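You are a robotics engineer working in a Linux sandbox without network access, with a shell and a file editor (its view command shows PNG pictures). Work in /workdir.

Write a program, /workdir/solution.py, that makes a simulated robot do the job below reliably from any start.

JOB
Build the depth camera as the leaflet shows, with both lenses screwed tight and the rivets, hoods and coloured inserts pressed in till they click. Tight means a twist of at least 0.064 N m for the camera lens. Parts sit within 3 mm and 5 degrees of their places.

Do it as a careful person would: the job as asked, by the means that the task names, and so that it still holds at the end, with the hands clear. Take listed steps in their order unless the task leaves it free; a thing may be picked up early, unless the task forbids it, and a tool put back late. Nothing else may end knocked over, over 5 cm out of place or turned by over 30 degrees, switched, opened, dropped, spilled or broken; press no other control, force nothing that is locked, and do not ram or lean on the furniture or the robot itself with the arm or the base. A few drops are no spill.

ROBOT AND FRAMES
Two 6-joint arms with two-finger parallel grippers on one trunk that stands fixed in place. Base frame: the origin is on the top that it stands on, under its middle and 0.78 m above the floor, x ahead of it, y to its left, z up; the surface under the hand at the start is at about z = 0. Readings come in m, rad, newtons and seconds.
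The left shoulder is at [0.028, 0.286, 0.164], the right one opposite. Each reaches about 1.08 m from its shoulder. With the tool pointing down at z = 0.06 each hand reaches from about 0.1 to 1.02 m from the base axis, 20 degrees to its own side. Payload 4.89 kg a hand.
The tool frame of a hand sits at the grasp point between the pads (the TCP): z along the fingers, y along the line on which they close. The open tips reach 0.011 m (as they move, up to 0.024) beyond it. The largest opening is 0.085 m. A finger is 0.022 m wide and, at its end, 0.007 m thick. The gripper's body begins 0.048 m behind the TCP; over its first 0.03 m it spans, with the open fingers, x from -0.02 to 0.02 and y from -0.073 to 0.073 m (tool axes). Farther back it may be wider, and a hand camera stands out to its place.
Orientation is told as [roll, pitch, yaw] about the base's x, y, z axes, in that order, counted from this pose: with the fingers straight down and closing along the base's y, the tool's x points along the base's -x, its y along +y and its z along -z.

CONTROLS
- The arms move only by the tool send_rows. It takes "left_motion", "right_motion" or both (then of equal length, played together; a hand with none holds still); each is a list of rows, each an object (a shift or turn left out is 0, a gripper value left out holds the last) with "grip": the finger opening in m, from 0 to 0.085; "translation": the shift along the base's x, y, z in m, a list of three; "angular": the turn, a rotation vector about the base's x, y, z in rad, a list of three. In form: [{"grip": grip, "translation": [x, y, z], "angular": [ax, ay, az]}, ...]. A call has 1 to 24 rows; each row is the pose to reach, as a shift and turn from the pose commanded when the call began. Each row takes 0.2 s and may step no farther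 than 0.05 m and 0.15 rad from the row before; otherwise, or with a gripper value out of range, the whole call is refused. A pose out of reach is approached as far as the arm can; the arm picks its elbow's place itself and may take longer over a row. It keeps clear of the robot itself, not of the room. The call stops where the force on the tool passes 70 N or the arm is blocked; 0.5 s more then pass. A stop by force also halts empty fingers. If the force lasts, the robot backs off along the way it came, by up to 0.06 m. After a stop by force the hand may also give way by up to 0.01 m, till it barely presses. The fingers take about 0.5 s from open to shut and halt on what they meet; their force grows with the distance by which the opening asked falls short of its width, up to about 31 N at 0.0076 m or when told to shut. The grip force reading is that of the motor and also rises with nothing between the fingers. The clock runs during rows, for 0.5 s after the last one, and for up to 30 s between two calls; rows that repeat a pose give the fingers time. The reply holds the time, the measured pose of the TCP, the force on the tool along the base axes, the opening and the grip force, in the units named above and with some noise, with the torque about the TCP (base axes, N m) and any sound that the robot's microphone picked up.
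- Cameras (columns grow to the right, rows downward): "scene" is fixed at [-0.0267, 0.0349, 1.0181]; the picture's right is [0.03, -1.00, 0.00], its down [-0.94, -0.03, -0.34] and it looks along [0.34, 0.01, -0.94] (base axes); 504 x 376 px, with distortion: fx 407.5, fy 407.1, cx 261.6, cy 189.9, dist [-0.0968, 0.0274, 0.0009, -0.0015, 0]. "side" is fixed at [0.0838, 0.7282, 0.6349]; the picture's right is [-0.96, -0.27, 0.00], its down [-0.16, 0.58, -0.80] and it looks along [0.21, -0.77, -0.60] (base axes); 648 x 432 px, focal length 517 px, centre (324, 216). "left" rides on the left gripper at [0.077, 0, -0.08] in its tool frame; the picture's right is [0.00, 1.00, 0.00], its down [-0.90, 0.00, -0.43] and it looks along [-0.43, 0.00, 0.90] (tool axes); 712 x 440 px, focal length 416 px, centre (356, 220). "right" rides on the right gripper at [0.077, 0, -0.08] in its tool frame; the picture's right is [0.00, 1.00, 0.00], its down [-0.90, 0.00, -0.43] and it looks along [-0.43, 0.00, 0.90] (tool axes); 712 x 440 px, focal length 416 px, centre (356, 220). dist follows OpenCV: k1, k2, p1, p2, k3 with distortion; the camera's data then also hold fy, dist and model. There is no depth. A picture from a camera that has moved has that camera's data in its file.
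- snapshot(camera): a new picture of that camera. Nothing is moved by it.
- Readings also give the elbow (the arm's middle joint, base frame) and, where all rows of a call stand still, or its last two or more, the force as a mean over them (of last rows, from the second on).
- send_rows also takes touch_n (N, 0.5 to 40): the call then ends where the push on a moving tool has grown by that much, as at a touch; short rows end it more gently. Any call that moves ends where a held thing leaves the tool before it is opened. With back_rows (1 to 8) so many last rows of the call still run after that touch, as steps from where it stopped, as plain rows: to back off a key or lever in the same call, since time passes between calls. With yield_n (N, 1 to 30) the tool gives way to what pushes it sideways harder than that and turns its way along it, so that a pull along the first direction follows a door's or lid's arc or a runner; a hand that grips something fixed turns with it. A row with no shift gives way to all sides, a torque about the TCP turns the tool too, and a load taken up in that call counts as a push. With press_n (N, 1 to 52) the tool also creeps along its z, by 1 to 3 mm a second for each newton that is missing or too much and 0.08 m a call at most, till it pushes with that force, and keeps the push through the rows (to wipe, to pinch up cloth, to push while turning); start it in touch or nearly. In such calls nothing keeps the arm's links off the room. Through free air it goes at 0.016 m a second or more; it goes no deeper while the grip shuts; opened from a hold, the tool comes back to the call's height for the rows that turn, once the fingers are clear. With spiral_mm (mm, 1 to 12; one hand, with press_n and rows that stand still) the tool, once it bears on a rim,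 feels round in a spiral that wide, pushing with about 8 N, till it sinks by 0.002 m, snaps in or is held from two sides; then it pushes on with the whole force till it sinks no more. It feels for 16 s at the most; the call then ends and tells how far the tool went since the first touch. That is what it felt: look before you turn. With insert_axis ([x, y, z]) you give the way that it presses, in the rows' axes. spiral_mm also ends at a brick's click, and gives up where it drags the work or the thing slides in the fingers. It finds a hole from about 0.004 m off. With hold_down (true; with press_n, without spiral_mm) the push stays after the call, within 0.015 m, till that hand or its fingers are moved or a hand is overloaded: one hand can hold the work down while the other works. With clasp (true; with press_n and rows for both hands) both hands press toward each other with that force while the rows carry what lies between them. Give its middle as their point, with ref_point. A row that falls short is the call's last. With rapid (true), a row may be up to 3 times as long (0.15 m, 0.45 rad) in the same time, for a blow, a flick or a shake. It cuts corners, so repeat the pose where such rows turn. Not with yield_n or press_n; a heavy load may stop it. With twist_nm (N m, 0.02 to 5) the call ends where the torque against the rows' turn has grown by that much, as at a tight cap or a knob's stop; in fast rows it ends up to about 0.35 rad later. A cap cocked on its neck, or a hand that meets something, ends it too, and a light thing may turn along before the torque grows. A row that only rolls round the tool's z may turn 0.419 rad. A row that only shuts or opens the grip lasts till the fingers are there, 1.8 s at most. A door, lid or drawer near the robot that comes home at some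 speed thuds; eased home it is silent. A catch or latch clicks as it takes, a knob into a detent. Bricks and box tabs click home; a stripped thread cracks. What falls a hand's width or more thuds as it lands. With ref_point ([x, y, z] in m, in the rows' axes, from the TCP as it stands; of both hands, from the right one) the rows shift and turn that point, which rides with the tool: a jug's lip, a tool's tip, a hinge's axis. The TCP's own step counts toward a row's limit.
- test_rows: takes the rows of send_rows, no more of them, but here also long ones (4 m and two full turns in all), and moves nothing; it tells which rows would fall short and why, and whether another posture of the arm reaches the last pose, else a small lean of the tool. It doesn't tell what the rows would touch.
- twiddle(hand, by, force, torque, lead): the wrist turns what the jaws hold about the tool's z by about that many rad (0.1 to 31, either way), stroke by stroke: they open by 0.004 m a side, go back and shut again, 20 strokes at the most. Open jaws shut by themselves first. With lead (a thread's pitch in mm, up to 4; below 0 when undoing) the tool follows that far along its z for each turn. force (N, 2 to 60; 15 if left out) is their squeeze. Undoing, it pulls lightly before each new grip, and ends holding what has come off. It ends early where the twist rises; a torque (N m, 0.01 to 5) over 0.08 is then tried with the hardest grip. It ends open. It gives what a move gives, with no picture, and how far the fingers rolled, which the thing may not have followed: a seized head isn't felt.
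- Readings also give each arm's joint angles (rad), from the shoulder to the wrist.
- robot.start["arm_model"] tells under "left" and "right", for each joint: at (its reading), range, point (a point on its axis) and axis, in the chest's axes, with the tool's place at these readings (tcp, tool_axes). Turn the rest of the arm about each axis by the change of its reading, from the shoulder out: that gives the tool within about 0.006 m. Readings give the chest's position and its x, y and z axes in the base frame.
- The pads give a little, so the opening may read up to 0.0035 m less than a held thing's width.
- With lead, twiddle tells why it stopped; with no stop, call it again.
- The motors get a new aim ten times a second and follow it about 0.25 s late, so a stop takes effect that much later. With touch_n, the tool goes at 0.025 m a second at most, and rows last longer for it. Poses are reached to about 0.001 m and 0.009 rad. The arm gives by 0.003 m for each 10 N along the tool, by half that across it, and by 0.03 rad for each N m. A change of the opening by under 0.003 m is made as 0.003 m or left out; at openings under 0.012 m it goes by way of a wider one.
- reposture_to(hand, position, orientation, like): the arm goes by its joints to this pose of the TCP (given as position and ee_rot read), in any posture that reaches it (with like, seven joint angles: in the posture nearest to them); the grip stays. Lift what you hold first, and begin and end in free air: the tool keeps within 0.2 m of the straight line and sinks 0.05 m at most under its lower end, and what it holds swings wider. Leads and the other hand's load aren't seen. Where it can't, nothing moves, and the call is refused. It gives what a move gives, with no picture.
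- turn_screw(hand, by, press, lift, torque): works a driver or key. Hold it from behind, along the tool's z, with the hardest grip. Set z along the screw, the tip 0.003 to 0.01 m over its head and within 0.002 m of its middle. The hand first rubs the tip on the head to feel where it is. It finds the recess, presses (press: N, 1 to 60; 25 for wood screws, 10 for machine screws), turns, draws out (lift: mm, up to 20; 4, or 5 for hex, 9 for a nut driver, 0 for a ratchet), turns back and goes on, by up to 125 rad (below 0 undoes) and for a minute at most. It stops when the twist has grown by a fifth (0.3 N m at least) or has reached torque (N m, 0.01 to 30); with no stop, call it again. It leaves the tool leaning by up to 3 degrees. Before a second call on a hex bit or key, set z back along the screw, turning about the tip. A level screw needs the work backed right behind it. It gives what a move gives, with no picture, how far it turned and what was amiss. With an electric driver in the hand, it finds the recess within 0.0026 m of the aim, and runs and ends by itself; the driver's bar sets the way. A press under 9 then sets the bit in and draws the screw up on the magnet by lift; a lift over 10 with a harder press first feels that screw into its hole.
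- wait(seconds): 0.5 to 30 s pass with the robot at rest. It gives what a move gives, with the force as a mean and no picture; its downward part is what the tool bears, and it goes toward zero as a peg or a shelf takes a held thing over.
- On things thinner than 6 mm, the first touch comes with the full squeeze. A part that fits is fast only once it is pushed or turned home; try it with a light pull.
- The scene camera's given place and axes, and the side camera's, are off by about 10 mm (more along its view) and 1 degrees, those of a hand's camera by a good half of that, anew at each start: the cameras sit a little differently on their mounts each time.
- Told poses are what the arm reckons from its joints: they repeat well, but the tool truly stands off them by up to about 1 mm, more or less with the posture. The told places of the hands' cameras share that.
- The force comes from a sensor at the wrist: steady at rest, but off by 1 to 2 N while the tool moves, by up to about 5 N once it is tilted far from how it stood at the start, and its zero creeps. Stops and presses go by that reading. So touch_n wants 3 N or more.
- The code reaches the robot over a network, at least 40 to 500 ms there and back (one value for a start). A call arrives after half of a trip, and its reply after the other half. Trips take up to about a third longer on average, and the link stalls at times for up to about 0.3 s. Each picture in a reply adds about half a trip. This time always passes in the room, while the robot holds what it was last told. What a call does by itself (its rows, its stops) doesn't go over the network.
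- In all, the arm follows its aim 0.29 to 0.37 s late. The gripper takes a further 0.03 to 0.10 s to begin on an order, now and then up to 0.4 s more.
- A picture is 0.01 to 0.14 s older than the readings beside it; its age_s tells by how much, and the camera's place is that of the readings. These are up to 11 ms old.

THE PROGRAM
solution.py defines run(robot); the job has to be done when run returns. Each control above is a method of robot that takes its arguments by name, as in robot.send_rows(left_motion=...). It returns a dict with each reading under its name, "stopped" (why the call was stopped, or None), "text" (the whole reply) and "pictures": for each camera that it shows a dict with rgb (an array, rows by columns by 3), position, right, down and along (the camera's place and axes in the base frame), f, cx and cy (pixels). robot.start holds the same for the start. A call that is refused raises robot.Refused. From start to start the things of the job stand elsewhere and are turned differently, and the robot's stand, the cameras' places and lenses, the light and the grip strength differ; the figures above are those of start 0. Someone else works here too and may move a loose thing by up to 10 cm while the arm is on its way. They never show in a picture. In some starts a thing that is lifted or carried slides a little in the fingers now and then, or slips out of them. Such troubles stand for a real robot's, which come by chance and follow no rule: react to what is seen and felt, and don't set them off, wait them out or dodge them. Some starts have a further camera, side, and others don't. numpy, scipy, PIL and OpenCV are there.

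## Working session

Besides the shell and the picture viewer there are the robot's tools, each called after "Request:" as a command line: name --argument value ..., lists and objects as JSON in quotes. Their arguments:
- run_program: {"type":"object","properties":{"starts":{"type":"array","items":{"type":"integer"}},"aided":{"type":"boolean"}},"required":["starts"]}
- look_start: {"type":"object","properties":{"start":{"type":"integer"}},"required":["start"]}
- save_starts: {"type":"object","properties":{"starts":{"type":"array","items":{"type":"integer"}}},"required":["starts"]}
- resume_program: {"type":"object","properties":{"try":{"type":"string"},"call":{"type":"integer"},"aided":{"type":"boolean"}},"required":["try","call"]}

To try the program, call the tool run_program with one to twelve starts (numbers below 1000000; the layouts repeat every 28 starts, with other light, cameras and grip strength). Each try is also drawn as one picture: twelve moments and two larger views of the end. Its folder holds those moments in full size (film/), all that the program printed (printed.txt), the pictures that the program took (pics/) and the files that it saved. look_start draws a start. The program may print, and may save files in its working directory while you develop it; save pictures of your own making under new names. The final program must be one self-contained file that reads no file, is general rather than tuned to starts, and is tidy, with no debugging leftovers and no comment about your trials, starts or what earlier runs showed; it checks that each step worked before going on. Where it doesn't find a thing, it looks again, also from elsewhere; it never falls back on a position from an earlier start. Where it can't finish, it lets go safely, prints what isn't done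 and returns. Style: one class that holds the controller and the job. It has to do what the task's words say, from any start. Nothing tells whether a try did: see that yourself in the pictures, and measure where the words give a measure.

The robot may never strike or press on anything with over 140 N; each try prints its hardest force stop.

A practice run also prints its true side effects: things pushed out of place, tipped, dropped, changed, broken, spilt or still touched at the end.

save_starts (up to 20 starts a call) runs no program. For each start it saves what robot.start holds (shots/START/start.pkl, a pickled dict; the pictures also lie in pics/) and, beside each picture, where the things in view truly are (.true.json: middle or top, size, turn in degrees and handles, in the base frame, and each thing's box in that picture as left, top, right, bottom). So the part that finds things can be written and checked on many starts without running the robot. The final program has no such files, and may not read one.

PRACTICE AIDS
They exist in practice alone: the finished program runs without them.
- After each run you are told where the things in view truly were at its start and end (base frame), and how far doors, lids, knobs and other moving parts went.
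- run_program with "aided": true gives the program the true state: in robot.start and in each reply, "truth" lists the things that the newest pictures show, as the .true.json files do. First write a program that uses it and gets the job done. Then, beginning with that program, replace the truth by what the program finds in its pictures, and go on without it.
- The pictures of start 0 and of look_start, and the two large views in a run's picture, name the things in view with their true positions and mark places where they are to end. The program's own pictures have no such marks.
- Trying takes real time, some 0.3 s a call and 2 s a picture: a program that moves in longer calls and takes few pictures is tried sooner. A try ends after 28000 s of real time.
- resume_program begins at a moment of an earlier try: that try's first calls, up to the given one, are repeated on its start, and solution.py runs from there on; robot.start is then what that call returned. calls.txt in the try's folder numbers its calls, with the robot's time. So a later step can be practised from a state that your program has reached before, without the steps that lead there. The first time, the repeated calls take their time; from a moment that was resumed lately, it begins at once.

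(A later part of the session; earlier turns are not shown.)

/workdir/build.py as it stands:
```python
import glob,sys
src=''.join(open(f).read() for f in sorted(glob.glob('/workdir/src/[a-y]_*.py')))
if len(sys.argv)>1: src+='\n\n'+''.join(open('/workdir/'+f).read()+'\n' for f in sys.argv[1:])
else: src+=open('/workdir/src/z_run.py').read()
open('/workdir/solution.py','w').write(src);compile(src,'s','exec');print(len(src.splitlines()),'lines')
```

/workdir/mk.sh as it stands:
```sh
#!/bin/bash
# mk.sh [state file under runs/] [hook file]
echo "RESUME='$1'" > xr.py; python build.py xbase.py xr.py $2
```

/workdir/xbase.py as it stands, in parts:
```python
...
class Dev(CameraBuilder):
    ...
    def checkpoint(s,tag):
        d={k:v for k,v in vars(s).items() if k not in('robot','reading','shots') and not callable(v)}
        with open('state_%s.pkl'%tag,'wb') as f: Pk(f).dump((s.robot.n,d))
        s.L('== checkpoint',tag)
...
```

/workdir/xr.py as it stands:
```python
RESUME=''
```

```bash
cd /workdir && awk '/checkpoint 4/,0' runs/037_start17/log.txt | cut -c1-200; echo ------; awk '/checkpoint 11/,0' runs/037_start1/log.txt | cut -c1-200 | tail -30; echo -----; grep -n "prepared\|look for\|found\|SETBACK" runs/037_start12/log.txt
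```

```text
182 337 == checkpoint 4
190 350   inspect l dot projector flat share 0.71 moved [ 0.3 -0.1 -0.2] err[-0.5  0.3 -0.1] tilt 90/90
190 350   take move l cost -1.2 lean 0.00 open 18/32
197 369      cmd l {'touch_n': 4} [411.3 226.4  35.5] F [-0.2  0.   0.2] Mz 0.02  16  ;  
199 372   set down dot projector [402.  227.3  15. ] z[0.994, -0.105, 0.0] yaw-96.0
206 378   inspect l dot projector flat share 0.73 moved [-0.3  0.2  0.1] err[0.2 0.5 0.1] tilt 90/90
206 378   take hand over l cost -0.1 lean 0.01 open 18/32
208 383      cmd l {'touch_n': 7} [398.9 228.2  63.2] F [-0.1  0.  -0.4] Mz 0.0  5  ;  
208 383 !! SETBACK 4 the fingers met something on their way to the dot projector
210 386   look for dot projector
221 405   found [402. 227.  14.] z[0.996, -0.087, -0.0] yaw-96.0 err[ 0.4  0.2 -1. ] tilt 90/90 lost []
229 430   inspect l dot projector flat share 0.75 moved [-0.   0.4  0.7] err[ 0.4  0.6 -0.4] tilt 90/90
229 430   take move l cost 0.4 lean 0.00 open 18/32
236 448      cmd l {'touch_n': 4} [347.5 261.5  35.1] F [ 0.2 -0.1  0.7] Mz 0.02  16  ;  
238 451   set down dot projector [334.1 250.3  15. ] z[0.772, 0.636, 0.0] yaw-50.5
245 457   inspect l dot projector flat share 0.75 moved [ 0.2  0.4 -0.3] err[-0.4  0.8 -0.3] tilt 90/90
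245 457   take hand over l cost 0.1 lean 0.00 open 18/32
250 467   hand over
271 503    host board 3 shares [0.72, 0.71] moved [ 0.4 -0.5 -0.4] err[-0.4 -0.2  0. ] tilt 0/0
271 503    hold [0.  0.  0.5] dip 0.0 after err[ 0.4 -0.1  0.6] tilt 0/2
278 514      cmd r {'touch_n': 4} [263.1 -71.4  64.3] F [0.3 0.6 0.8] Mz 0.0  8  ;  
278 514    release at [ 0.  -0.5  0.3] F [0.3 0.6 0.8]
287 523    host board 3 shares [0.66, 0.7] moved [ 0.  -0.1  0.6] err[-0.4 -0.2  0.6] tilt 0/0
287 523    confirm share 0.72 [-0.2 -0.2  0.3] err[-0.4 -0.2  1.2] tilt 0/0
287 523 == checkpoint 5
294 532   inspect r heat sink flat share 0.56 moved [ 0.6 -0.3  1. ] err[-2.1 -0.4 -1. ] tilt 0/25
294 532   take seat r cost 1.9 lean 0.00 open 28/42
305 553    host board 3 shares [0.72, 0.68] moved [-0.1 -0.2 -0.2] err[-0.5 -0.4  0.4] tilt 0/0
305 553    hold [-0.   0.   4.2] dip 0.0 after err[-0.3  1.9 -6. ] tilt 0/24
308 559    release at [ 0.4 -0.1 -2.6] F [-0.2  0.1  0.3]
317 568    host board 3 shares [0.69, 0.72] moved [0.2 0.1 0.2] err[-0.2 -0.3  0.6] tilt 0/0
317 568    confirm share 0.62 [ 0.4 -0.2  4. ] err[-0.2  2.7 -1.9] tilt 0/21
317 568 !! SETBACK 5 the heat sink does not sit in its place
327 584   inspect r heat sink flat share 0.57 moved [-1.   0.5  0.6] err[-1.1  3.6  2.7] tilt 0/21
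327 584   take seat r cost 0.3 lean 0.00 open 28/42
338 601    host board 3 shares [0.68, 0.64] moved [-0.8  0.1 -0.2] err[-0.  -0.2  0.4] tilt 0/0
338 601    hold [0. 0. 7.] dip 0.0 after err[ 0.4  3.6 -4. ] tilt 1/21
343 610      cmd r {'touch_n': 4} [261.7 -39.6  67. ] F [-0.2  0.3  1.3] Mz 0.01  9  ;  
343 610    release at [-0.1  0.4 -1.5] F [-0.2  0.3  1.3]
352 619    host board 3 shares [0.63, 0.67] moved [-0.1 -0.   0.2] err[-0.1 -0.2  0.6] tilt 0/0
352 619    confirm share 0.60 [0.5 0.4 3.7] err[ 0.9  2.8 -1.9] tilt 0/23
352 619 !! SETBACK 5 the heat sink does not sit in its place
362 634   inspect r heat sink flat share 0.61 moved [0.2 0.  1.8] err[0.7 3.5 3.6] tilt 0/23
362 634   take seat r cost 0.3 lean 0.00 open 28/42
373 653    host board 3 shares [0.74, 0.74] moved [-0.3 -0.3 -0.4] err[-0.4 -0.5  0.2] tilt 0/0
373 653    hold [0.  0.  8.7] dip 0.0 after err[ 0.1  3.8 -5.1] tilt 0/23
380 665    release at [ 0.2  0.2 -2.3] F [-0.7  0.1  1. ]
389 674    host board 3 shares [0.7, 0.72] moved [-0.   0.2  0.3] err[-0.4 -0.3  0.5] tilt 0/0
389 674    confirm share 0.62 [-1.5  0.   2.8] err[ 0.6  3.7 -1.9] tilt 0/26
389 674 !! SETBACK 5 the heat sink does not sit in its place
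399 690   inspect r heat sink flat share 0.54 moved [0.2 1.3 3. ] err[0.7 3.7 3.8] tilt 0/26
399 690   take seat r cost 0.3 lean 0.00 open 28/42
411 714    host board 3 shares [0.71, 0.7] moved [ 0.3 -0.2 -0.4] err[-0.1 -0.5  0.1] tilt 0/0
411 714    hold [ 0.   0.  -0.2] dip 0.0 after err[ 0.5 -4.5  4.3] tilt 0/26
415 720      cmd r {'touch_n': 4} [262.2 -40.   68.3] F [-0.4  0.   0.4] Mz 0.01  4  ;  
416 722      cmd r {'touch_n': 8} [262.2 -40.   68.3] F [-0.4  0.   1.3] Mz 0.02  4  ;  
417 723      cmd r {'touch_n': 11} [262.2 -39.9  68.3] F [-0.1  0.1  1.1] Mz 0.01  5  ;  
418 740      cmd r {'press_n': 9, 'spiral_mm': 4, 'insert_axis': [0, 0, -1]} [259.1 -41.   67.6] F [ 3.2 -0.9  7.7] Mz 0.04  
420 743 !! SETBACK 5 the heat sink does not go in
422 752      cmd r {'touch_n': 4} [352.1   2.   43.8] F [-0.5  0.4  1. ] Mz 0.02  12  ;  
424 755   set down heat sink [351.6   2.4   6. ] z[-0.0, 0.0, 1.0] yaw0.4
------
556 1031      cmd r {'press_n': 5, 'twist_nm': 0.055} [202.1  98.1  94.7] F [-1.3 -1.8  4.4] Mz 0.01  
565 1051      cmd r {'press_n': 5, 'twist_nm': 0.055} [202.6  98.1  93. ] F [-0.9 -0.4  5. ] Mz 0.03  
570 1067      cmd r {'press_n': 5, 'twist_nm': 0.055} [202.1  97.4  94.1] F [-1.6 -1.1  4.8] Mz 0.03  
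580 1089      cmd r {'press_n': 5, 'twist_nm': 0.055} [202.2  97.7  93.8] F [-0.4 -0.9  4.4] Mz 0.03  
585 1105      cmd r {'press_n': 5, 'twist_nm': 0.055} [202.4  98.   93.7] F [-2.  -2.9  6.8] Mz 0.02  
594 1126      cmd r {'press_n': 5, 'twist_nm': 0.055} [202.5  97.8  93.6] F [-1.7 -3.1  3.2] Mz 0.03  
599 1141      cmd r {'press_n': 5, 'twist_nm': 0.055} [202.2  98.4  92.9] F [-0.9 -0.2  4.6] Mz 0.01  
606 1162      cmd r {'press_n': 5, 'twist_nm': 0.055} [202.2  98.1  92.5] F [-1.4 -1.7  7. ] Mz 0.03  
615 1178      cmd r {'press_n': 5, 'twist_nm': 0.055} [202.1  97.9  92.4] F [0.2 0.3 0.4] Mz -0.06  3  the torque grew by the amount asked;  
620 1184    untwisted Mz u0.007
622 1187      cmd r {'press_n': 5} [202.1  98.   92.5] F [-0.8 -1.3  7.6] Mz 0.08  
623 1188      cmd r {'press_n': 5} [202.2  98.   92.5] F [-0.5 -0.9  5.7] Mz 0.1  
624 1189      cmd r {'press_n': 5} [202.2  98.   92.5] F [-0.3 -0.6  2.5] Mz 0.1  
625 1191      cmd r {'press_n': 5} [202.2  98.   92.5] F [-0.1 -1.3  4.9] Mz 0.11  
626 1192      cmd r {'press_n': 5} [202.2  98.   92.5] F [-0.9 -1.   4.7] Mz 0.13  
627 1193      cmd r {'press_n': 5} [202.2  98.   92.5] F [-1.  -1.2  5.3] Mz 0.13  
630 1198   screwed
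630 1198 == checkpoint 12
638 1213   inspect l camera lens flat share 0.59 moved [ 0.1  0.2 -0.1] err[-0.5  0.1 -0.8] tilt 0/0
638 1213   take seat l cost 2.1 lean 0.00 open 28/42
638 1213 !! SETBACK 12 no clear way for the left hand
647 1227   inspect l camera lens flat share 0.58 moved [ 0.   0.2 -0.1] err[-0.4  0.4 -0.9] tilt 0/0
647 1227   take seat l cost 2.1 lean 0.00 open 28/42
647 1227 !! SETBACK 12 no clear way for the left hand
656 1241   inspect l camera lens flat share 0.55 moved [-0.1  0.1  0.2] err[-0.6  0.5 -0.7] tilt 0/0
656 1241   take seat l cost 2.1 lean 0.00 open 28/42
656 1241 !! SETBACK 12 no clear way for the left hand
665 1255   inspect l camera lens flat share 0.56 moved [ 0.2 -0.2  0.3] err[-0.4  0.3 -0.4] tilt 0/0
665 1255   take seat l cost 2.1 lean 0.00 open 28/42
665 1255 !! SETBACK 12 no clear way for the left hand
-----
3:54 120 prepared, lost ['status lens']
107:434 820   look for status lens
108:487 961 !! SETBACK 10 the status lens is nowhere to be seen
109:489 995   look for status lens
110:517 1058 !! SETBACK 10 the status lens is nowhere to be seen
111:519 1092   look for status lens
112:573 1235 !! SETBACK 10 the status lens is nowhere to be seen
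113:575 1269   look for status lens
114:607 1348 !! SETBACK 10 the status lens is nowhere to be seen
```

View /workdir/runs/037_start12/film.png

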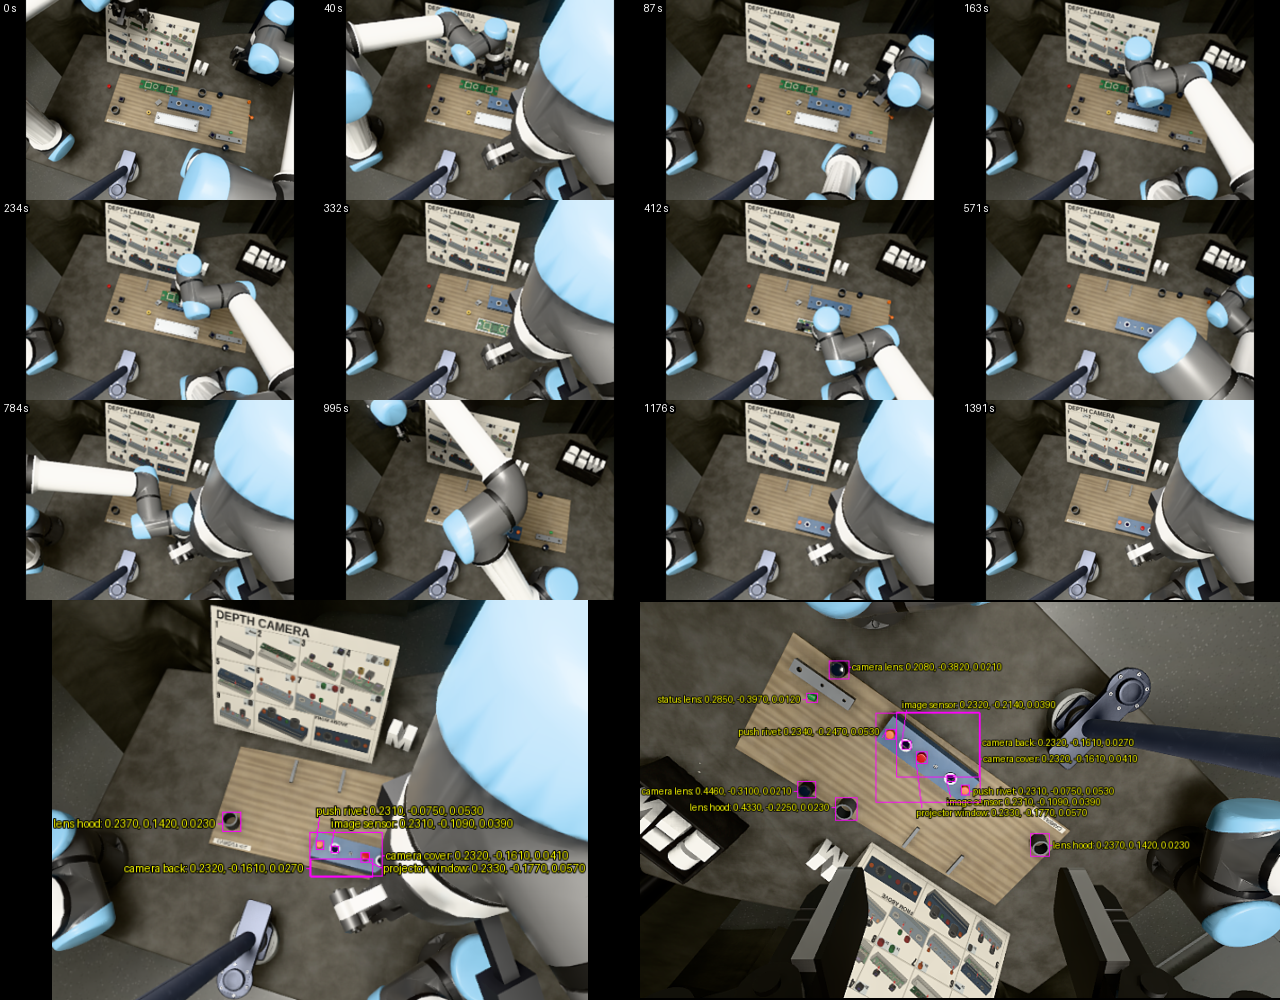

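```bash
cd /workdir && cat src/e_find.py
```

```text
# ---------------------------------------------------------------- finding things

def grid_on(at, half_length, half_width, step):
    """A two-dimensional array of points on the xy plane of a pose."""
    x, y = np.meshgrid(np.arange(-half_length, half_length + 1e-6, step), np.arange(-half_width, half_width + 1e-6, step))
    return apply(at, np.dstack([x, y, 0 * x]))


def ground_under(supports, points):
    """The height of the table, or of the highest level block, under each point."""
    local = np.abs(in_solid_axes(supports, points.reshape(-1, 3))[..., :2])
    over = (local < supports[:, 3:5] - 1.5 * MM).all(2)
    return (over * (supports[:, 2] + supports[:, 5])).max(1).reshape(points.shape[:-1])


def drops(model, at, supports, shifts=np.zeros((1, 3))):
    """The shifts, each with the rise or fall that then puts the part on the ground."""
    points = apply(at, model.points[::max(1, len(model.points) // 120)]) + shifts[:, None]
    return shifts + (ground_under(supports, points) - points[..., 2]).max(1)[:, None] * UP


def peaks_of(image, spacing, least, most):
    """Rows and columns of the highest local maxima of an image."""
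    rows, columns = np.nonzero((image >= cv2.dilate(image, np.ones((spacing, spacing)))) & (image > least))
    return sorted(zip(rows, columns), key=lambda place: -image[place])[:most]


def oblongs(views, model, area, height, most):
    """Likely poses of an oblong thing: where a patch of its size has more of its colour than the surroundings."""
    step = min(model.size[1] / 14, 0.01)
    grid = grid_on(shifted(area.at, (height + model.pieces[0][5] * 2) * UP), *area.half, step)
    image, count = coverage(views, model.colour, grid)
    image = np.float32(image * np.minimum(count, 1))
    reach = np.arange(-int(0.8 * model.size[0] / step), int(0.8 * model.size[0] / step) + 1) * step
    offsets = np.dstack(np.meshgrid(reach, reach))
    yaws, scores = np.arange(0, np.pi, np.pi / 60), []
    for yaw in yaws:
        beyond = (np.abs(offsets @ pose(turn=yaw * UP)[:2, :2]) - model.size[:2] / 2).max(2)
        within, around = beyond < 0, (beyond > 0) & (beyond < 3 * step)
        scores.append(cv2.filter2D(image, -1, np.float32(within / within.sum() - around / around.sum()),
                                   borderType=cv2.BORDER_CONSTANT))
    best = np.argmax(scores, 0)
    return [pose((*grid[place][:2], height), yaws[best[place]] * UP) @ pose(turn=turn_between(pose(), area.at))
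            for place in peaks_of(np.max(scores, 0), 7, 0.08, most)]


def best_of(fits):
    return max(filter(None, fits), key=lambda found: found.merit, default=None)


def find_mat(views):
    """The mat, with its y axis pointing away from the robot."""
    for at in oblongs(views, MAT, Record(at=pose((0.35, 0, 0)), half=(0.45, 0.7)), 0.0, 1):
        return fit(MAT, at if at[0, 1] > 0 else at @ pose(turn=np.pi * UP), views, (14, 10, 6), slack=LEVEL).at
    return None


def search(model, at, views, shifts, yaws=(0,), slack=LEVEL):
    """The best fit of a model that starts from one of these shifts and turns about the vertical."""
    guesses = []
    for yaw in yaws:
        guess = turned(at, at[:3, 3], yaw * UP)
        scores = edge_scores(model, guess, views, shifts)
        guesses += [(scores[k], shifted(guess, shifts[k])) for k in np.argsort(-scores)[:5]]
    guesses.sort(key=lambda guess: -guess[0])
    return best_of(fit(model, at, views, (3, 2, 1), slack=slack) for _, at in guesses[:5])


def find_leaflet(views, mat):
    """The leaflet leans back beyond the mat's far edge."""
    at = mat @ pose((0, MAT.size[1] / 2 + 0.03, 0.005), (-LEAFLET_LEAN, 0, 0))
    shifts = grid_on(mat, 0.36, 0.06, 0.003).reshape(-1, 3) - mat[:3, 3]
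    return search(LEAFLET, at, views, shifts, slack=(0.01, 0.01, 0.001, 0.002, 0.002, 0.03))


def green_patch(view, near):
    """Middle, heading and length of the green patch that the circuit board makes near this pose."""
    area = np.zeros(view.rgb.shape[:2], np.uint8)
    corners = apply(near, [[x, y, 0] for x, y in ((-0.12, -0.045), (0.12, -0.045), (0.12, 0.045), (-0.12, 0.045))])
    cv2.fillConvexPoly(area, project(view, corners).astype(np.int32), 1)
    mask = cv2.morphologyEx(np.uint8(layer(view, "green")) * area, cv2.MORPH_OPEN, np.ones((3, 3)))
    contours = cv2.findContours(cv2.morphologyEx(mask, cv2.MORPH_CLOSE, np.ones((9, 9))),
                                cv2.RETR_EXTERNAL, cv2.CHAIN_APPROX_NONE)[0]
    if not contours:
        return near[:3, 3], 0.0, 0.0
    rim = on_level(view, max(contours, key=cv2.contourArea)[:, 0], near[2, 3] + 0.002)
    middle, size, degrees = cv2.minAreaRect(rim[:, :2].astype(np.float32))
    return np.array([*middle, rim[0, 2]]), np.radians(degrees + 90 * (size[0] < size[1])), max(size)


def mount_from_board(views, near):
    """Corrects the camera of these views of the circuit board and finds the board."""
    for _ in range(2):
        rows, gaps, turns = [0.05 * np.eye(5)], [0.05 * np.array([0, 0, 0, *near[:2, 3]])], 0
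        for view in views:
            middle, yaw, length = green_patch(view, near)
            if abs(length / BOARD.size[0] - 1) < 0.13:
                ray = middle - view.camera[:3, 3]
                slide = (np.eye(3) - np.outer(ray / ray[2], UP))[:2]
                rows += [np.hstack([-slide @ view.camera[:3, :3], np.eye(2)]), [[*view.camera[2, :3], 0, 0]]]
                gaps += [middle[:2], [-ray[2] * (BOARD.size[0] / length - 1)]]
                turns += np.exp(2j * yaw)
        solution = np.linalg.lstsq(np.vstack(rows), np.concatenate(gaps), rcond=None)[0]
        for view in views:
            view.camera = view.camera @ pose(solution[:3])
    guesses = [pose((*solution[3:], RISER_TOP), (np.angle(turns) / 2 + half) * UP) for half in (0, np.pi)]
    found = best_of(fit(BOARD, at, views, (5, 3, 2), slack=LEVEL) for at in guesses)
    found.at[2, 3] = RISER_TOP
    return fit(BOARD, found.at, views, (3, 3, 2, 1.5, 1, 1), slack=(0.02, 0.02, 1e-5, 0.001, 0.001, 0.3), remount=True)


def nearest_views(views, point, most):
    """The views that show a point best, from different sides."""
    ring = point + 0.018 * np.array([[heading(angle) for angle in np.arange(6) * np.pi / 3]])
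    sights = np.array([view.camera[:3, 3] - point for view in views])
    worth = np.array([in_sight(view, ring).mean() ** 3 for view in views]) / np.linalg.norm(sights, axis=1)
    chosen = []
    while len(chosen) < most and worth.max() > 0.2:
        chosen.append(int(np.argmax(worth)))
        worth *= np.minimum(1, np.linalg.norm(unit(sights) - unit(sights[chosen[-1]]), axis=1) / 0.4)
    return [views[k] for k in chosen]


def resting_fit(model, at, views, others, supports, blurs=(3, 2, 1)):
    """Fits a loose part: flat on the ground, unless it clearly leans."""
    free = fit(model, at, views, blurs, others)
    at = levelled(model, free.at)
    flat = fit(model, shifted(at, drops(model, at, supports)[0]), views, blurs, others, LEVEL)
    on_step = np.ptp(ground_under(supports, apply(flat.at, model.points))) > 0
    on_step &= model in LONG_PARTS or np.linalg.norm(turn_between(at, free.at)) > 0.09
    afloat = abs(drops(model, free.at, supports)[0, 2]) * (model in SMALL_PARTS)
    free.flat, flat.flat = False, True
    return free if free.share > flat.share + (0.02 if on_step else 0.12) + 20 * afloat else flat


def colour_share(found, views):
    """How much of a fitted part has the right colour."""
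    model = found.model
    piece = model.pieces[0]
    points = apply(found.at, piece[:3] + 0.7 * (model.points[model.owners == 0] - piece[:3]))
    share, count = coverage(views, model.colour, points[None])
    return np.average(share, weights=count + 1e-9)


def find_small(model, point, views, others, supports, toppled=True):
    """The pose in which a small part near this point agrees best with the views.

    Without toppled, a square part is taken to stand on its foot.
    """
    views = nearest_views(views, point, 6)
    shifts = grid_on(pose(), 8 * model.spacing, 8 * model.spacing, model.spacing).reshape(-1, 3)
    ring = np.array([heading(angle) for angle in np.arange(16) * np.pi / 8])
    downhill = -(ground_under(supports, point + 0.022 * ring) @ ring)
    rests = rests_of(model)[:None if toppled or model.symmetry == 0 else 1]
    if np.linalg.norm(downhill) > MM:
        rests.append([pose(turn=lean * np.cross(UP, unit(downhill))) @ turn for turn in rests[0] for lean in (0.25, 0.45)])
    fits = []
    for turns in rests if views else ():
        guesses = []
        for turn in turns:
            at = shifted(turn @ pose(-model.middle), point)
            at = shifted(at, drops(model, at, supports)[0])
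            placed = drops(model, at, supports, shifts)
            scores = edge_scores(model, at, views[:4], placed)
            guesses.append((scores.max(), shifted(at, placed[np.argmax(scores)])))
        guesses.sort(key=lambda guess: -guess[0])
        for _, at in guesses[:1 if model.colour == "grey" else 4]:
            found = resting_fit(model, at, views, others, supports)
            likelihood = 1 if model.symmetry == 0 or found.at[2, 2] > 0.8 else 0.6
            found.merit = min(found.merit, found.merit * likelihood * min(1, colour_share(found, views) / 0.7))
            fits.append(found)
    return best_of(fits)


def either_way(model, at, views, others, supports):
    """The fit of a long part near a pose, whichever way round it lies."""
    return best_of(resting_fit(model, at @ pose(turn=half * UP), views, others, supports, (8, 5, 3, 2, 1)) for half in (0, np.pi))


def find_near(model, at, views, others, slack):
    """The fit of a long part that may have been pushed a little from this pose."""
    def from_starts(alongs, asides, yaws):
        return best_of(fit(model, at @ pose((along, aside, 0), yaw * UP), views, (8, 5, 3, 2), others, slack)
                       for along, aside, yaw in itertools.product(alongs, asides, yaws))

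    found = fit(model, from_starts((0, -0.008, 0.008), [0], [0]).at, views, (1.5, 1), others, slack)
    if found.share < 0.6:
        wider = from_starts((0, -0.012, 0.012), (0, -0.01, 0.01), (0, -0.1, 0.1))
        found = best_of([found, fit(model, wider.at, views, (1.5, 1), others, slack)])
    return found


def find_long(model, views, area, others, supports, toppled):
    """The fit of a long part in an area; with toppled, it may also lean on something or lie on any side."""
    height = ground_under(supports, area.at[None, :3, 3])[0]
    guesses = oblongs(views, model, area, height, 3)
    found = best_of(either_way(model, at, nearest_views(views, at[:3, 3], 7), others, supports) for at in guesses)
    if toppled and guesses and found.share < 0.65:
        leans = [(roll, dip, 0) for roll in (0, -0.45, 0.45) for dip in (0, -0.18, 0.18)]
        turns = [pose(turn=turn) for turn in leans + [(np.pi / 2, 0, 0), (-np.pi / 2, 0, 0), (np.pi, 0, 0)]]
        rough = best_of(fit(model, at @ pose(model.middle) @ turn @ pose(-model.middle), nearest_views(views, at[:3, 3], 4),
                            (12, 8, 5, 3, 2), others)
                        for rise in (0.005, 0.02, 0.04) for at in oblongs(views, model, area, height + rise, 1) for turn in turns)
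        found = best_of([found, rough and either_way(model, rough.at, nearest_views(views, rough.at[:3, 3], 7), others, supports)])
    return found


def blobs(views, colour, area):
    """Places where the views agree on a small patch of this colour, the clearest first."""
    grid = grid_on(shifted(area.at, 0.013 * UP), *area.half, 0.002)
    image, count = coverage(views, colour, grid)
    image = np.float32(image * np.minimum(count, 2) / 2)
    blur, most = (4, 14) if colour == "grey" else (1.5, 3)
    image = cv2.GaussianBlur(image, (0, 0), blur) - 0.7 * cv2.GaussianBlur(image, (0, 0), 13)
    return [grid[place] for place in peaks_of(image, 11, 0.2, most)]


def find_parts(models, views, area, known, supports, toppled):
    """Fits of as many of these parts as the views show in an area, apart from the known solids."""
    parts = []
    for colour in dict.fromkeys(model.colour for model in sorted(models, key=lambda model: (model.colour == "grey", -model.radius))):
        for model in (one for one in LONG_PARTS if one.colour == colour and one in models):
            found = find_long(model, views, area, known, supports, toppled)
            if found and found.share > 0.5:
                parts.append(found)
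                known = joined([known, solids(model.pieces, found.at)])
        wanted = [model for model in models if model.colour == colour and model in SMALL_PARTS]
        fits = []
        for point in blobs([behind(view, known) for view in views], colour, area) if wanted else ():
            if sum(found.merit > 6.5 and found.model in wanted for found in fits) < len(wanted) and all(
                    np.linalg.norm(apply(found.at, found.model.middle) - point) > 0.02 for found in fits if found.merit > 4):
                fits += filter(None, [best_of(find_small(model, point, views, known, supports, toppled)
                                              for model in SMALL_PARTS if model.colour == colour)])
        for found in sorted(fits, key=lambda found: -found.merit):
            if found.model in wanted and found.merit > 2 and distances(known, apply(found.at, [found.model.middle])).min() > 0.003:
                wanted.remove(found.model)
                parts.append(found)
                known = joined([known, solids(found.model.pieces, found.at)])
    return parts
```

```bash
cd /workdir && cat src/d_parts.py; ls runs/*/views.pkl | wc -l; ls shots | head -3; ls shots/0
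```

```text
# ---------------------------------------------------------------- the parts
# symmetry: in how many turns about its z axis a part looks the same (0: it is round).
# tips: how high above its origin the fingertips stay when they put it in.
# split: below this height one hand holds it when it is handed to the other.
# entry: how far above its seat it first meets the assembly.

def both_ends(make, x):
    return [make(-x), make(x)]


POSTS = shape([disc(13, 21, 42.3, -86), disc(10, 21, 42.3, 86), *both_ends(lambda x: disc(5.3, 42.5, 42.5, x), 86)], 0.7)
BACK = shape([box(199.4, 55.4, 0, 16.7), box(190, 45.8, 16.7, 21), *POSTS.pieces],
             name="camera back", colour="pale", symmetry=1, tips=4, entry=0)
SOCKET = box(26.8, 34.8, 2.6, 8, 16)        # of the heat sink; a board that lies flat is gripped by it
BOARD = shape([box(188, 44, 0, 2.6), *both_ends(lambda x: box(30.8, 30.8, 2.6, 8, x), 52),
               *both_ends(lambda x: box(24.8, 24.8, 8, 8, x), 52), disc(24.8, 2.6, 8, -16), disc(18.8, 8, 8, -16),
               SOCKET, box(20.8, 28.8, 8, 8, 16), disc(14.8, 2.6, 2.6, -86), disc(11.8, 2.6, 2.6, 86)],
              name="circuit board", colour="green", symmetry=1, tips=-2.5, entry=22)
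COVER = shape([box(200, 56, 0, 30), *both_ends(lambda x: disc(24, 30, 34, x), 52),
               *both_ends(lambda x: disc(16, 34, 34, x), 52), *both_ends(lambda x: disc(6, 30, 30, x), 86),
               disc(12, 30, 30, -16), disc(8, 30, 30, 16)],
              name="camera cover", colour="blue", symmetry=1, tips=12, entry=26)
SENSOR = shape([box(24, 24, 0.5, 18), box(12, 12, 18, 18)], 1.2,
               name="image sensor", colour="grey", symmetry=4, tips=8, split=7, entry=5)
PROJECTOR = shape([disc(18, 1, 18), disc(7.5, 18, 18)], 1.2,
                  name="dot projector", colour="yellow", symmetry=0, tips=8, split=7, entry=5)
SINK = shape([box(20, 28, 0, 17), *(box(1.6, 28, 17, 17, 3.067 * k) for k in range(-3, 4))], 1.6,
             name="heat sink", colour="grey", symmetry=2, tips=8, split=7, entry=5)
RIVET = shape([disc(15.7, 13, 24.3), disc(4.8, 0, 13)], 1.0,
              name="push rivet", colour="orange", symmetry=0, tips=15.5, split=11, entry=13)
WINDOW = shape([disc(17.5, 4, 15.3), disc(11.4, 0, 4)], 1.0,
               name="projector window", colour="red", symmetry=0, tips=6.5, split=8.5, entry=4)
STATUS = shape([disc(12.6, 4, 15.3), disc(7.2, 0, 4)], 0.8,
               name="status lens", colour="green", symmetry=0, tips=6.5, split=8.5, entry=4)
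LENS = shape([disc(27.6, 8, 30), disc(15.6, 0, 8), disc(21, 30, 30)], 1.4,
             name="camera lens", colour="grey", symmetry=0, tips=19, split=17, entry=8)
HOOD = shape([disc(36, 0, 34), disc(29, 34, 34), disc(29, 0, 0)],
             name="lens hood", colour="grey", symmetry=0, tips=18, split=16, entry=26)
LONG_PARTS = (BACK, BOARD, COVER)
SMALL_PARTS = (SENSOR, PROJECTOR, SINK, RIVET, WINDOW, STATUS, LENS, HOOD)
INSERTS = (RIVET, WINDOW, STATUS)

# The leaflet's steps: each part with its seat (x and z, in mm) in the axes of the camera back.
STEPS = [(BACK, 0, 0), (BOARD, 0, 21), (SENSOR, -52, 24), (SENSOR, 52, 24), (PROJECTOR, -16, 24), (SINK, 16, 24),
         (COVER, 0, 18), (RIVET, -86, 35), (RIVET, 86, 35), (WINDOW, -16, 44), (STATUS, 16, 44),
         (LENS, -52, 44), (LENS, 52, 44), (HOOD, -52, 48), (HOOD, 52, 48)]

MAT = shape([box(660, 260, 0, 6)], 6, colour="wood")
HOLDER = shape([box(120, 24, 0, 13)], 2, colour="pale")
LEAFLET = shape([box(420, 0.6, 0, 302)], 6)
RISERS = both_ends(lambda x: box(10, 60, -8, 0, x), 57)
LEAFLET_LEAN = np.radians(30)
LEAFLET_TOP = 0.265
RISER_TOP = 0.014
SIDE_ROOM = 0.72              # to either side of the robot
TABLE_ROOM = (0.58, 0.29)     # to either side of the mat's middle, and beyond it
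MAT_AREA = (0.41, 0.21)        # half the length and width of the area on and around the mat
TURN_STEP = 0.1               # rad in a row while a lens is screwed in
TIGHT = 0.115                 # N m


def turns_of(model, count=24):
    """The turns about its own axis that leave a part looking the same."""
    count = model.symmetry or count
    return [pose(turn=UP * 2 * np.pi * k / count) for k in range(count)]


def rests_of(model):
    """The ways in which a part can rest, upright first: each as a list of turns from the upright pose."""
    def spun(turn, span, count):
        return [pose(turn=UP * span * k / count) @ pose(turn=turn) for k in range(count)]

    if model.symmetry == 0:
        lying = spun((0, np.radians(92 if model in INSERTS else 90), 0), 2 * np.pi, 16)
        on_stub = [spun((0, np.radians(51), 0), 2 * np.pi, 16)] if model in (LENS, WINDOW, STATUS) else []
        return [[pose()], lying[:8]] + ([] if model is HOOD else [lying[8:], [pose(turn=(np.pi, 0, 0))], *on_stub])
    span, count = 2 * np.pi / model.symmetry, 24 // model.symmetry
    sides = [spun(side, 2 * np.pi, 16) for side in [(0, np.pi / 2, 0), (np.pi / 2, 0, 0)][:4 // model.symmetry]]
    return [spun((0, 0, 0), span, count), *sides, spun((np.pi, 0, 0), span, count)]


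def righted(model, at, up):
    """A part turned the shortest way till this direction of its own points upward."""
    up = at[:3, :3] @ up
    return turned(at, apply(at, model.middle), unit(np.cross(up, UP)) * angle_between(up, UP))


def levelled(model, at):
    """The nearest pose in which a part rests on level ground."""
    up = at[2, :3]
    ups = [turns[0][2, :3] for turns in rests_of(model)]
    if model.symmetry == 0:
        ups = [-UP] + [np.array([*unit(up[:2]) * np.hypot(*one[:2]), one[2]]) for one in ups]
    else:
        ups = [*np.eye(3), *-np.eye(3)]
    return righted(model, at, max(ups, key=lambda one: one @ up))


def grips_from_above(model, tips=None, span=3):
    """Grips with which a part can be put in: the tool in the part's axes, the width held, and a cost."""
    alongs = np.arange(-span, span + 1) * 0.012 if model in LONG_PARTS else (0,)
    holds = [(along, (tips or model.tips) * MM, model.size[1], 60 * abs(along)) for along in alongs]
    if model is BOARD:
        holds.append((SOCKET[0], 3.6 * MM, 2 * SOCKET[4], 4))
    turns = turns_of(model) if model.symmetry in (0, 4) else [pose(), pose(turn=UP * np.pi)]
    grips = []
    for turn, lean, (along, height, width, cost) in itertools.product(turns, (0, -0.2, 0.2, -0.4, 0.4), holds):
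        tool = tool_down((np.sign(lean) * 0.005, 0, height), 0, lean) @ pose((np.sign(lean) * PAD_HALF_WIDTH, 0, -tip_reach(width)))
        grips.append(Record(tool=pose((along, 0, 0)) @ turn @ tool, width=width, cost=8 * abs(lean) + cost))
    return grips


def grips_from_below(model):
    """Grips on the lower end of a part that leave its upper end free for the other hand."""
    grips = []
    for turn in turns_of(model) if model.symmetry == 0 else turns_of(SENSOR):
        across = 1 if abs(turn[0, 0]) > 0.5 else 0
        width = max(2 * piece[3 + across] for piece in model.pieces if piece[2] - piece[5] < model.split * MM)
        for slant, side, depth in itertools.product((0.55, 0.8, 1.05, 1.3, np.pi / 2), (-1, 1), (0.35, 0.2)):
            radial = -depth * model.size[:2].min() * np.cos(2 * slant)
            tool = pose((side * radial, 0, model.split * MM), (0, side * slant, 0))
            tool = tool @ pose((side * PAD_HALF_WIDTH, 0, -tip_reach(width)))
            grips.append(Record(tool=turn @ tool, width=width, cost=8 * (0.35 - depth)))
    return grips


def grips_to_move(model, at):
    """Grips with which a part can be carried off as it lies at this pose."""
    if model in LONG_PARTS:
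        return grips_from_above(model, span=7)
    centre, size = model.pieces[0][:3], 2 * model.pieces[0][3:6]
    up = UP.copy() if abs(at[2, 2]) > 0.5 else np.eye(3)[np.argmax(np.abs(at[2, :3]))]
    up *= np.sign(up @ at[2, :3])
    if model.symmetry == 0 and up[2]:
        closings = [(heading(angle), size[0], 0) for angle in np.arange(24) * np.pi / 12]
    elif model.symmetry == 0:
        up = unit(at[2, :3] * [1, 1, 0])
        closings = [(side * np.cross(up, UP), size[0], 0) for side in (-1, 1)]
        closings += [(side * UP, model.size[2], 9 if model is RIVET else 3) for side in (-1, 1)]
    else:
        closings = [(side * axis, size @ axis, 0) for axis in np.eye(3) for side in (-1, 1) if axis @ up == 0]
    height = size[2] if up[2] else size[:2] @ np.abs(up[:2]) / np.abs(up[:2]).sum()
    grips = []
    leans = np.arange(-3, 4) * 0.3
    for (closing, width, cost), lean, aside, low in itertools.product(closings, leans, (0, -0.007, 0.007), (0.3, 0.42)):
        middle = centre + (model.middle - centre) @ closing * closing
        corner = np.array([aside + (lean and 0.0015 / np.tan(lean)), 0, (low - 0.5) * height])
        tool = tool_down(corner, 0, lean) @ pose((np.sign(lean) * PAD_HALF_WIDTH, 0, -tip_reach(width)))
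        if aside == 0 or aside * lean <= 0 and abs(lean) < 0.5:
            grips.append(Record(tool=frame(middle, np.cross(closing, up), up) @ tool, width=width,
                                cost=cost + 4 * abs(lean) + 200 * abs(aside) + 8 * (low - 0.3)))
    return grips
37
0
1
10
pics
start.pkl
```

```bash
cd /workdir && cat > xh.py <<'E'
def hook(b):
    b.fill=lambda seat: None
    p=b.prepare
    def q(): p();b.checkpoint(0)
    b.prepare=q
E
./mk.sh "" xh.py
```

```text
1999 lines
```

Request:
run_program --starts '[12,17]' --aided true

```text
start 12: the program ran to its end; ended at 155 s after 57 calls; force stops 0; side effects: none; picture: runs/038_start12/film.png
truly, at the start (base frame, m): camera back middle [0.263, -0.145, 0.027], turned -87.0 degrees; circuit board middle [0.406, -0.017, 0.018], turned -87.0 degrees; image sensor middle [0.248, -0.315, 0.015], turned 69.0 degrees; image sensor middle [0.298, 0.135, 0.015], turned 92.0 degrees; dot projector middle [0.271, -0.009, 0.015], turned -97.0 degrees; heat sink middle [0.331, -0.038, 0.015], turned -125.0 degrees; camera cover middle [0.349, -0.184, 0.023], turned -87.0 degrees; push rivet middle [0.454, -0.455, 0.019], turned 13.0 degrees; camera lens middle [0.207, -0.382, 0.021], turned -174.0 degrees; lens hood middle [0.237, 0.143, 0.023], turned -24.0 degrees; push rivet middle [0.386, -0.475, 0.008], turned -104.0 degrees; camera lens middle [0.446, -0.309, 0.021], turned 15.0 degrees; lens hood middle [0.433, -0.225, 0.023], turned 87.0 degrees; projector window middle [0.349, 0.221, 0.008], turned 43.0 degrees; status lens middle [0.284, -0.397, 0.012], turned 25.0 degrees; camera leaflet middle [0.575, 0.075, 0.133], turned -90.0 degrees
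truly, at the end (base frame, m): camera back middle [0.263, -0.145, 0.027], turned -87.0 degrees; circuit board middle [0.406, -0.017, 0.018], turned -87.0 degrees; image sensor middle [0.248, -0.315, 0.015], turned 69.0 degrees; image sensor middle [0.298, 0.135, 0.015], turned 92.0 degrees; dot projector middle [0.271, -0.009, 0.015], turned -97.0 degrees; heat sink middle [0.331, -0.038, 0.015], turned -125.0 degrees; camera cover middle [0.349, -0.184, 0.023], turned -87.0 degrees; push rivet middle [0.454, -0.455, 0.019], turned 13.0 degrees; camera lens middle [0.207, -0.382, 0.021], turned -174.0 degrees; lens hood middle [0.237, 0.143, 0.023], turned -24.0 degrees; push rivet middle [0.386, -0.475, 0.008], turned -104.0 degrees; camera lens middle [0.446, -0.309, 0.021], turned 15.0 degrees; lens hood middle [0.433, -0.225, 0.023], turned 87.0 degrees; projector window middle [0.349, 0.221, 0.008], turned 43.0 degrees; status lens middle [0.284, -0.397, 0.012], turned 25.0 degrees
Not done: camera back, circuit board, image sensor, image sensor, dot projector, heat sink, camera cover, push rivet, push rivet, projector window, status lens, camera lens, camera lens, lens hood, lens hood
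calls 57 t 154.6 cpu 86

start 17: the program ran to its end; ended at 136 s after 54 calls; force stops 0; side effects: none; picture: runs/038_start17/film.png
truly, at the start (base frame, m): camera back middle [0.219, -0.053, 0.026], turned -62.0 degrees; circuit board middle [0.432, 0.102, 0.018], turned -90.0 degrees; image sensor middle [0.269, 0.247, 0.015], turned -77.0 degrees; image sensor middle [0.336, 0.195, 0.015], turned 161.0 degrees; dot projector middle [0.415, 0.335, 0.009], turned -6.0 degrees; heat sink middle [0.202, 0.269, 0.011], turned -172.0 degrees; camera cover middle [0.444, -0.164, 0.023], turned 90.0 degrees; push rivet middle [0.309, -0.342, 0.014], turned -64.0 degrees; camera lens middle [0.371, -0.128, 0.021], turned -163.0 degrees; lens hood middle [0.34, 0.245, 0.023], turned -159.0 degrees; push rivet middle [0.349, -0.077, 0.014], turned -42.0 degrees; camera lens middle [0.361, -0.248, 0.021], turned -114.0 degrees; lens hood middle [0.213, -0.214, 0.023], turned 21.0 degrees; projector window middle [0.382, 0.11, 0.014], turned 19.0 degrees; status lens middle [0.306, -0.217, 0.012], turned 110.0 degrees; letter r middle [0.641, -0.304, 0.072], turned -101.0 degrees
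truly, at the end (base frame, m): camera back middle [0.219, -0.053, 0.026], turned -62.0 degrees; circuit board middle [0.432, 0.102, 0.018], turned -90.0 degrees; image sensor middle [0.269, 0.247, 0.015], turned -77.0 degrees; image sensor middle [0.336, 0.195, 0.015], turned 161.0 degrees; dot projector middle [0.415, 0.335, 0.009], turned -6.0 degrees; heat sink middle [0.202, 0.269, 0.011], turned -172.0 degrees; camera cover middle [0.444, -0.164, 0.023], turned 90.0 degrees; push rivet middle [0.309, -0.342, 0.014], turned -64.0 degrees; camera lens middle [0.371, -0.128, 0.021], turned -163.0 degrees; lens hood middle [0.34, 0.245, 0.023], turned -159.0 degrees; push rivet middle [0.349, -0.077, 0.014], turned -42.0 degrees; camera lens middle [0.361, -0.248, 0.021], turned -114.0 degrees; lens hood middle [0.213, -0.214, 0.023], turned 21.0 degrees; projector window middle [0.382, 0.11, 0.014], turned 19.0 degrees; status lens middle [0.306, -0.217, 0.012], turned 110.0 degrees
Not done: camera back, circuit board, image sensor, image sensor, dot projector, heat sink, camera cover, push rivet, push rivet, projector window, status lens, camera lens, camera lens, lens hood, lens hood
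calls 54 t 136.4 cpu 73
```

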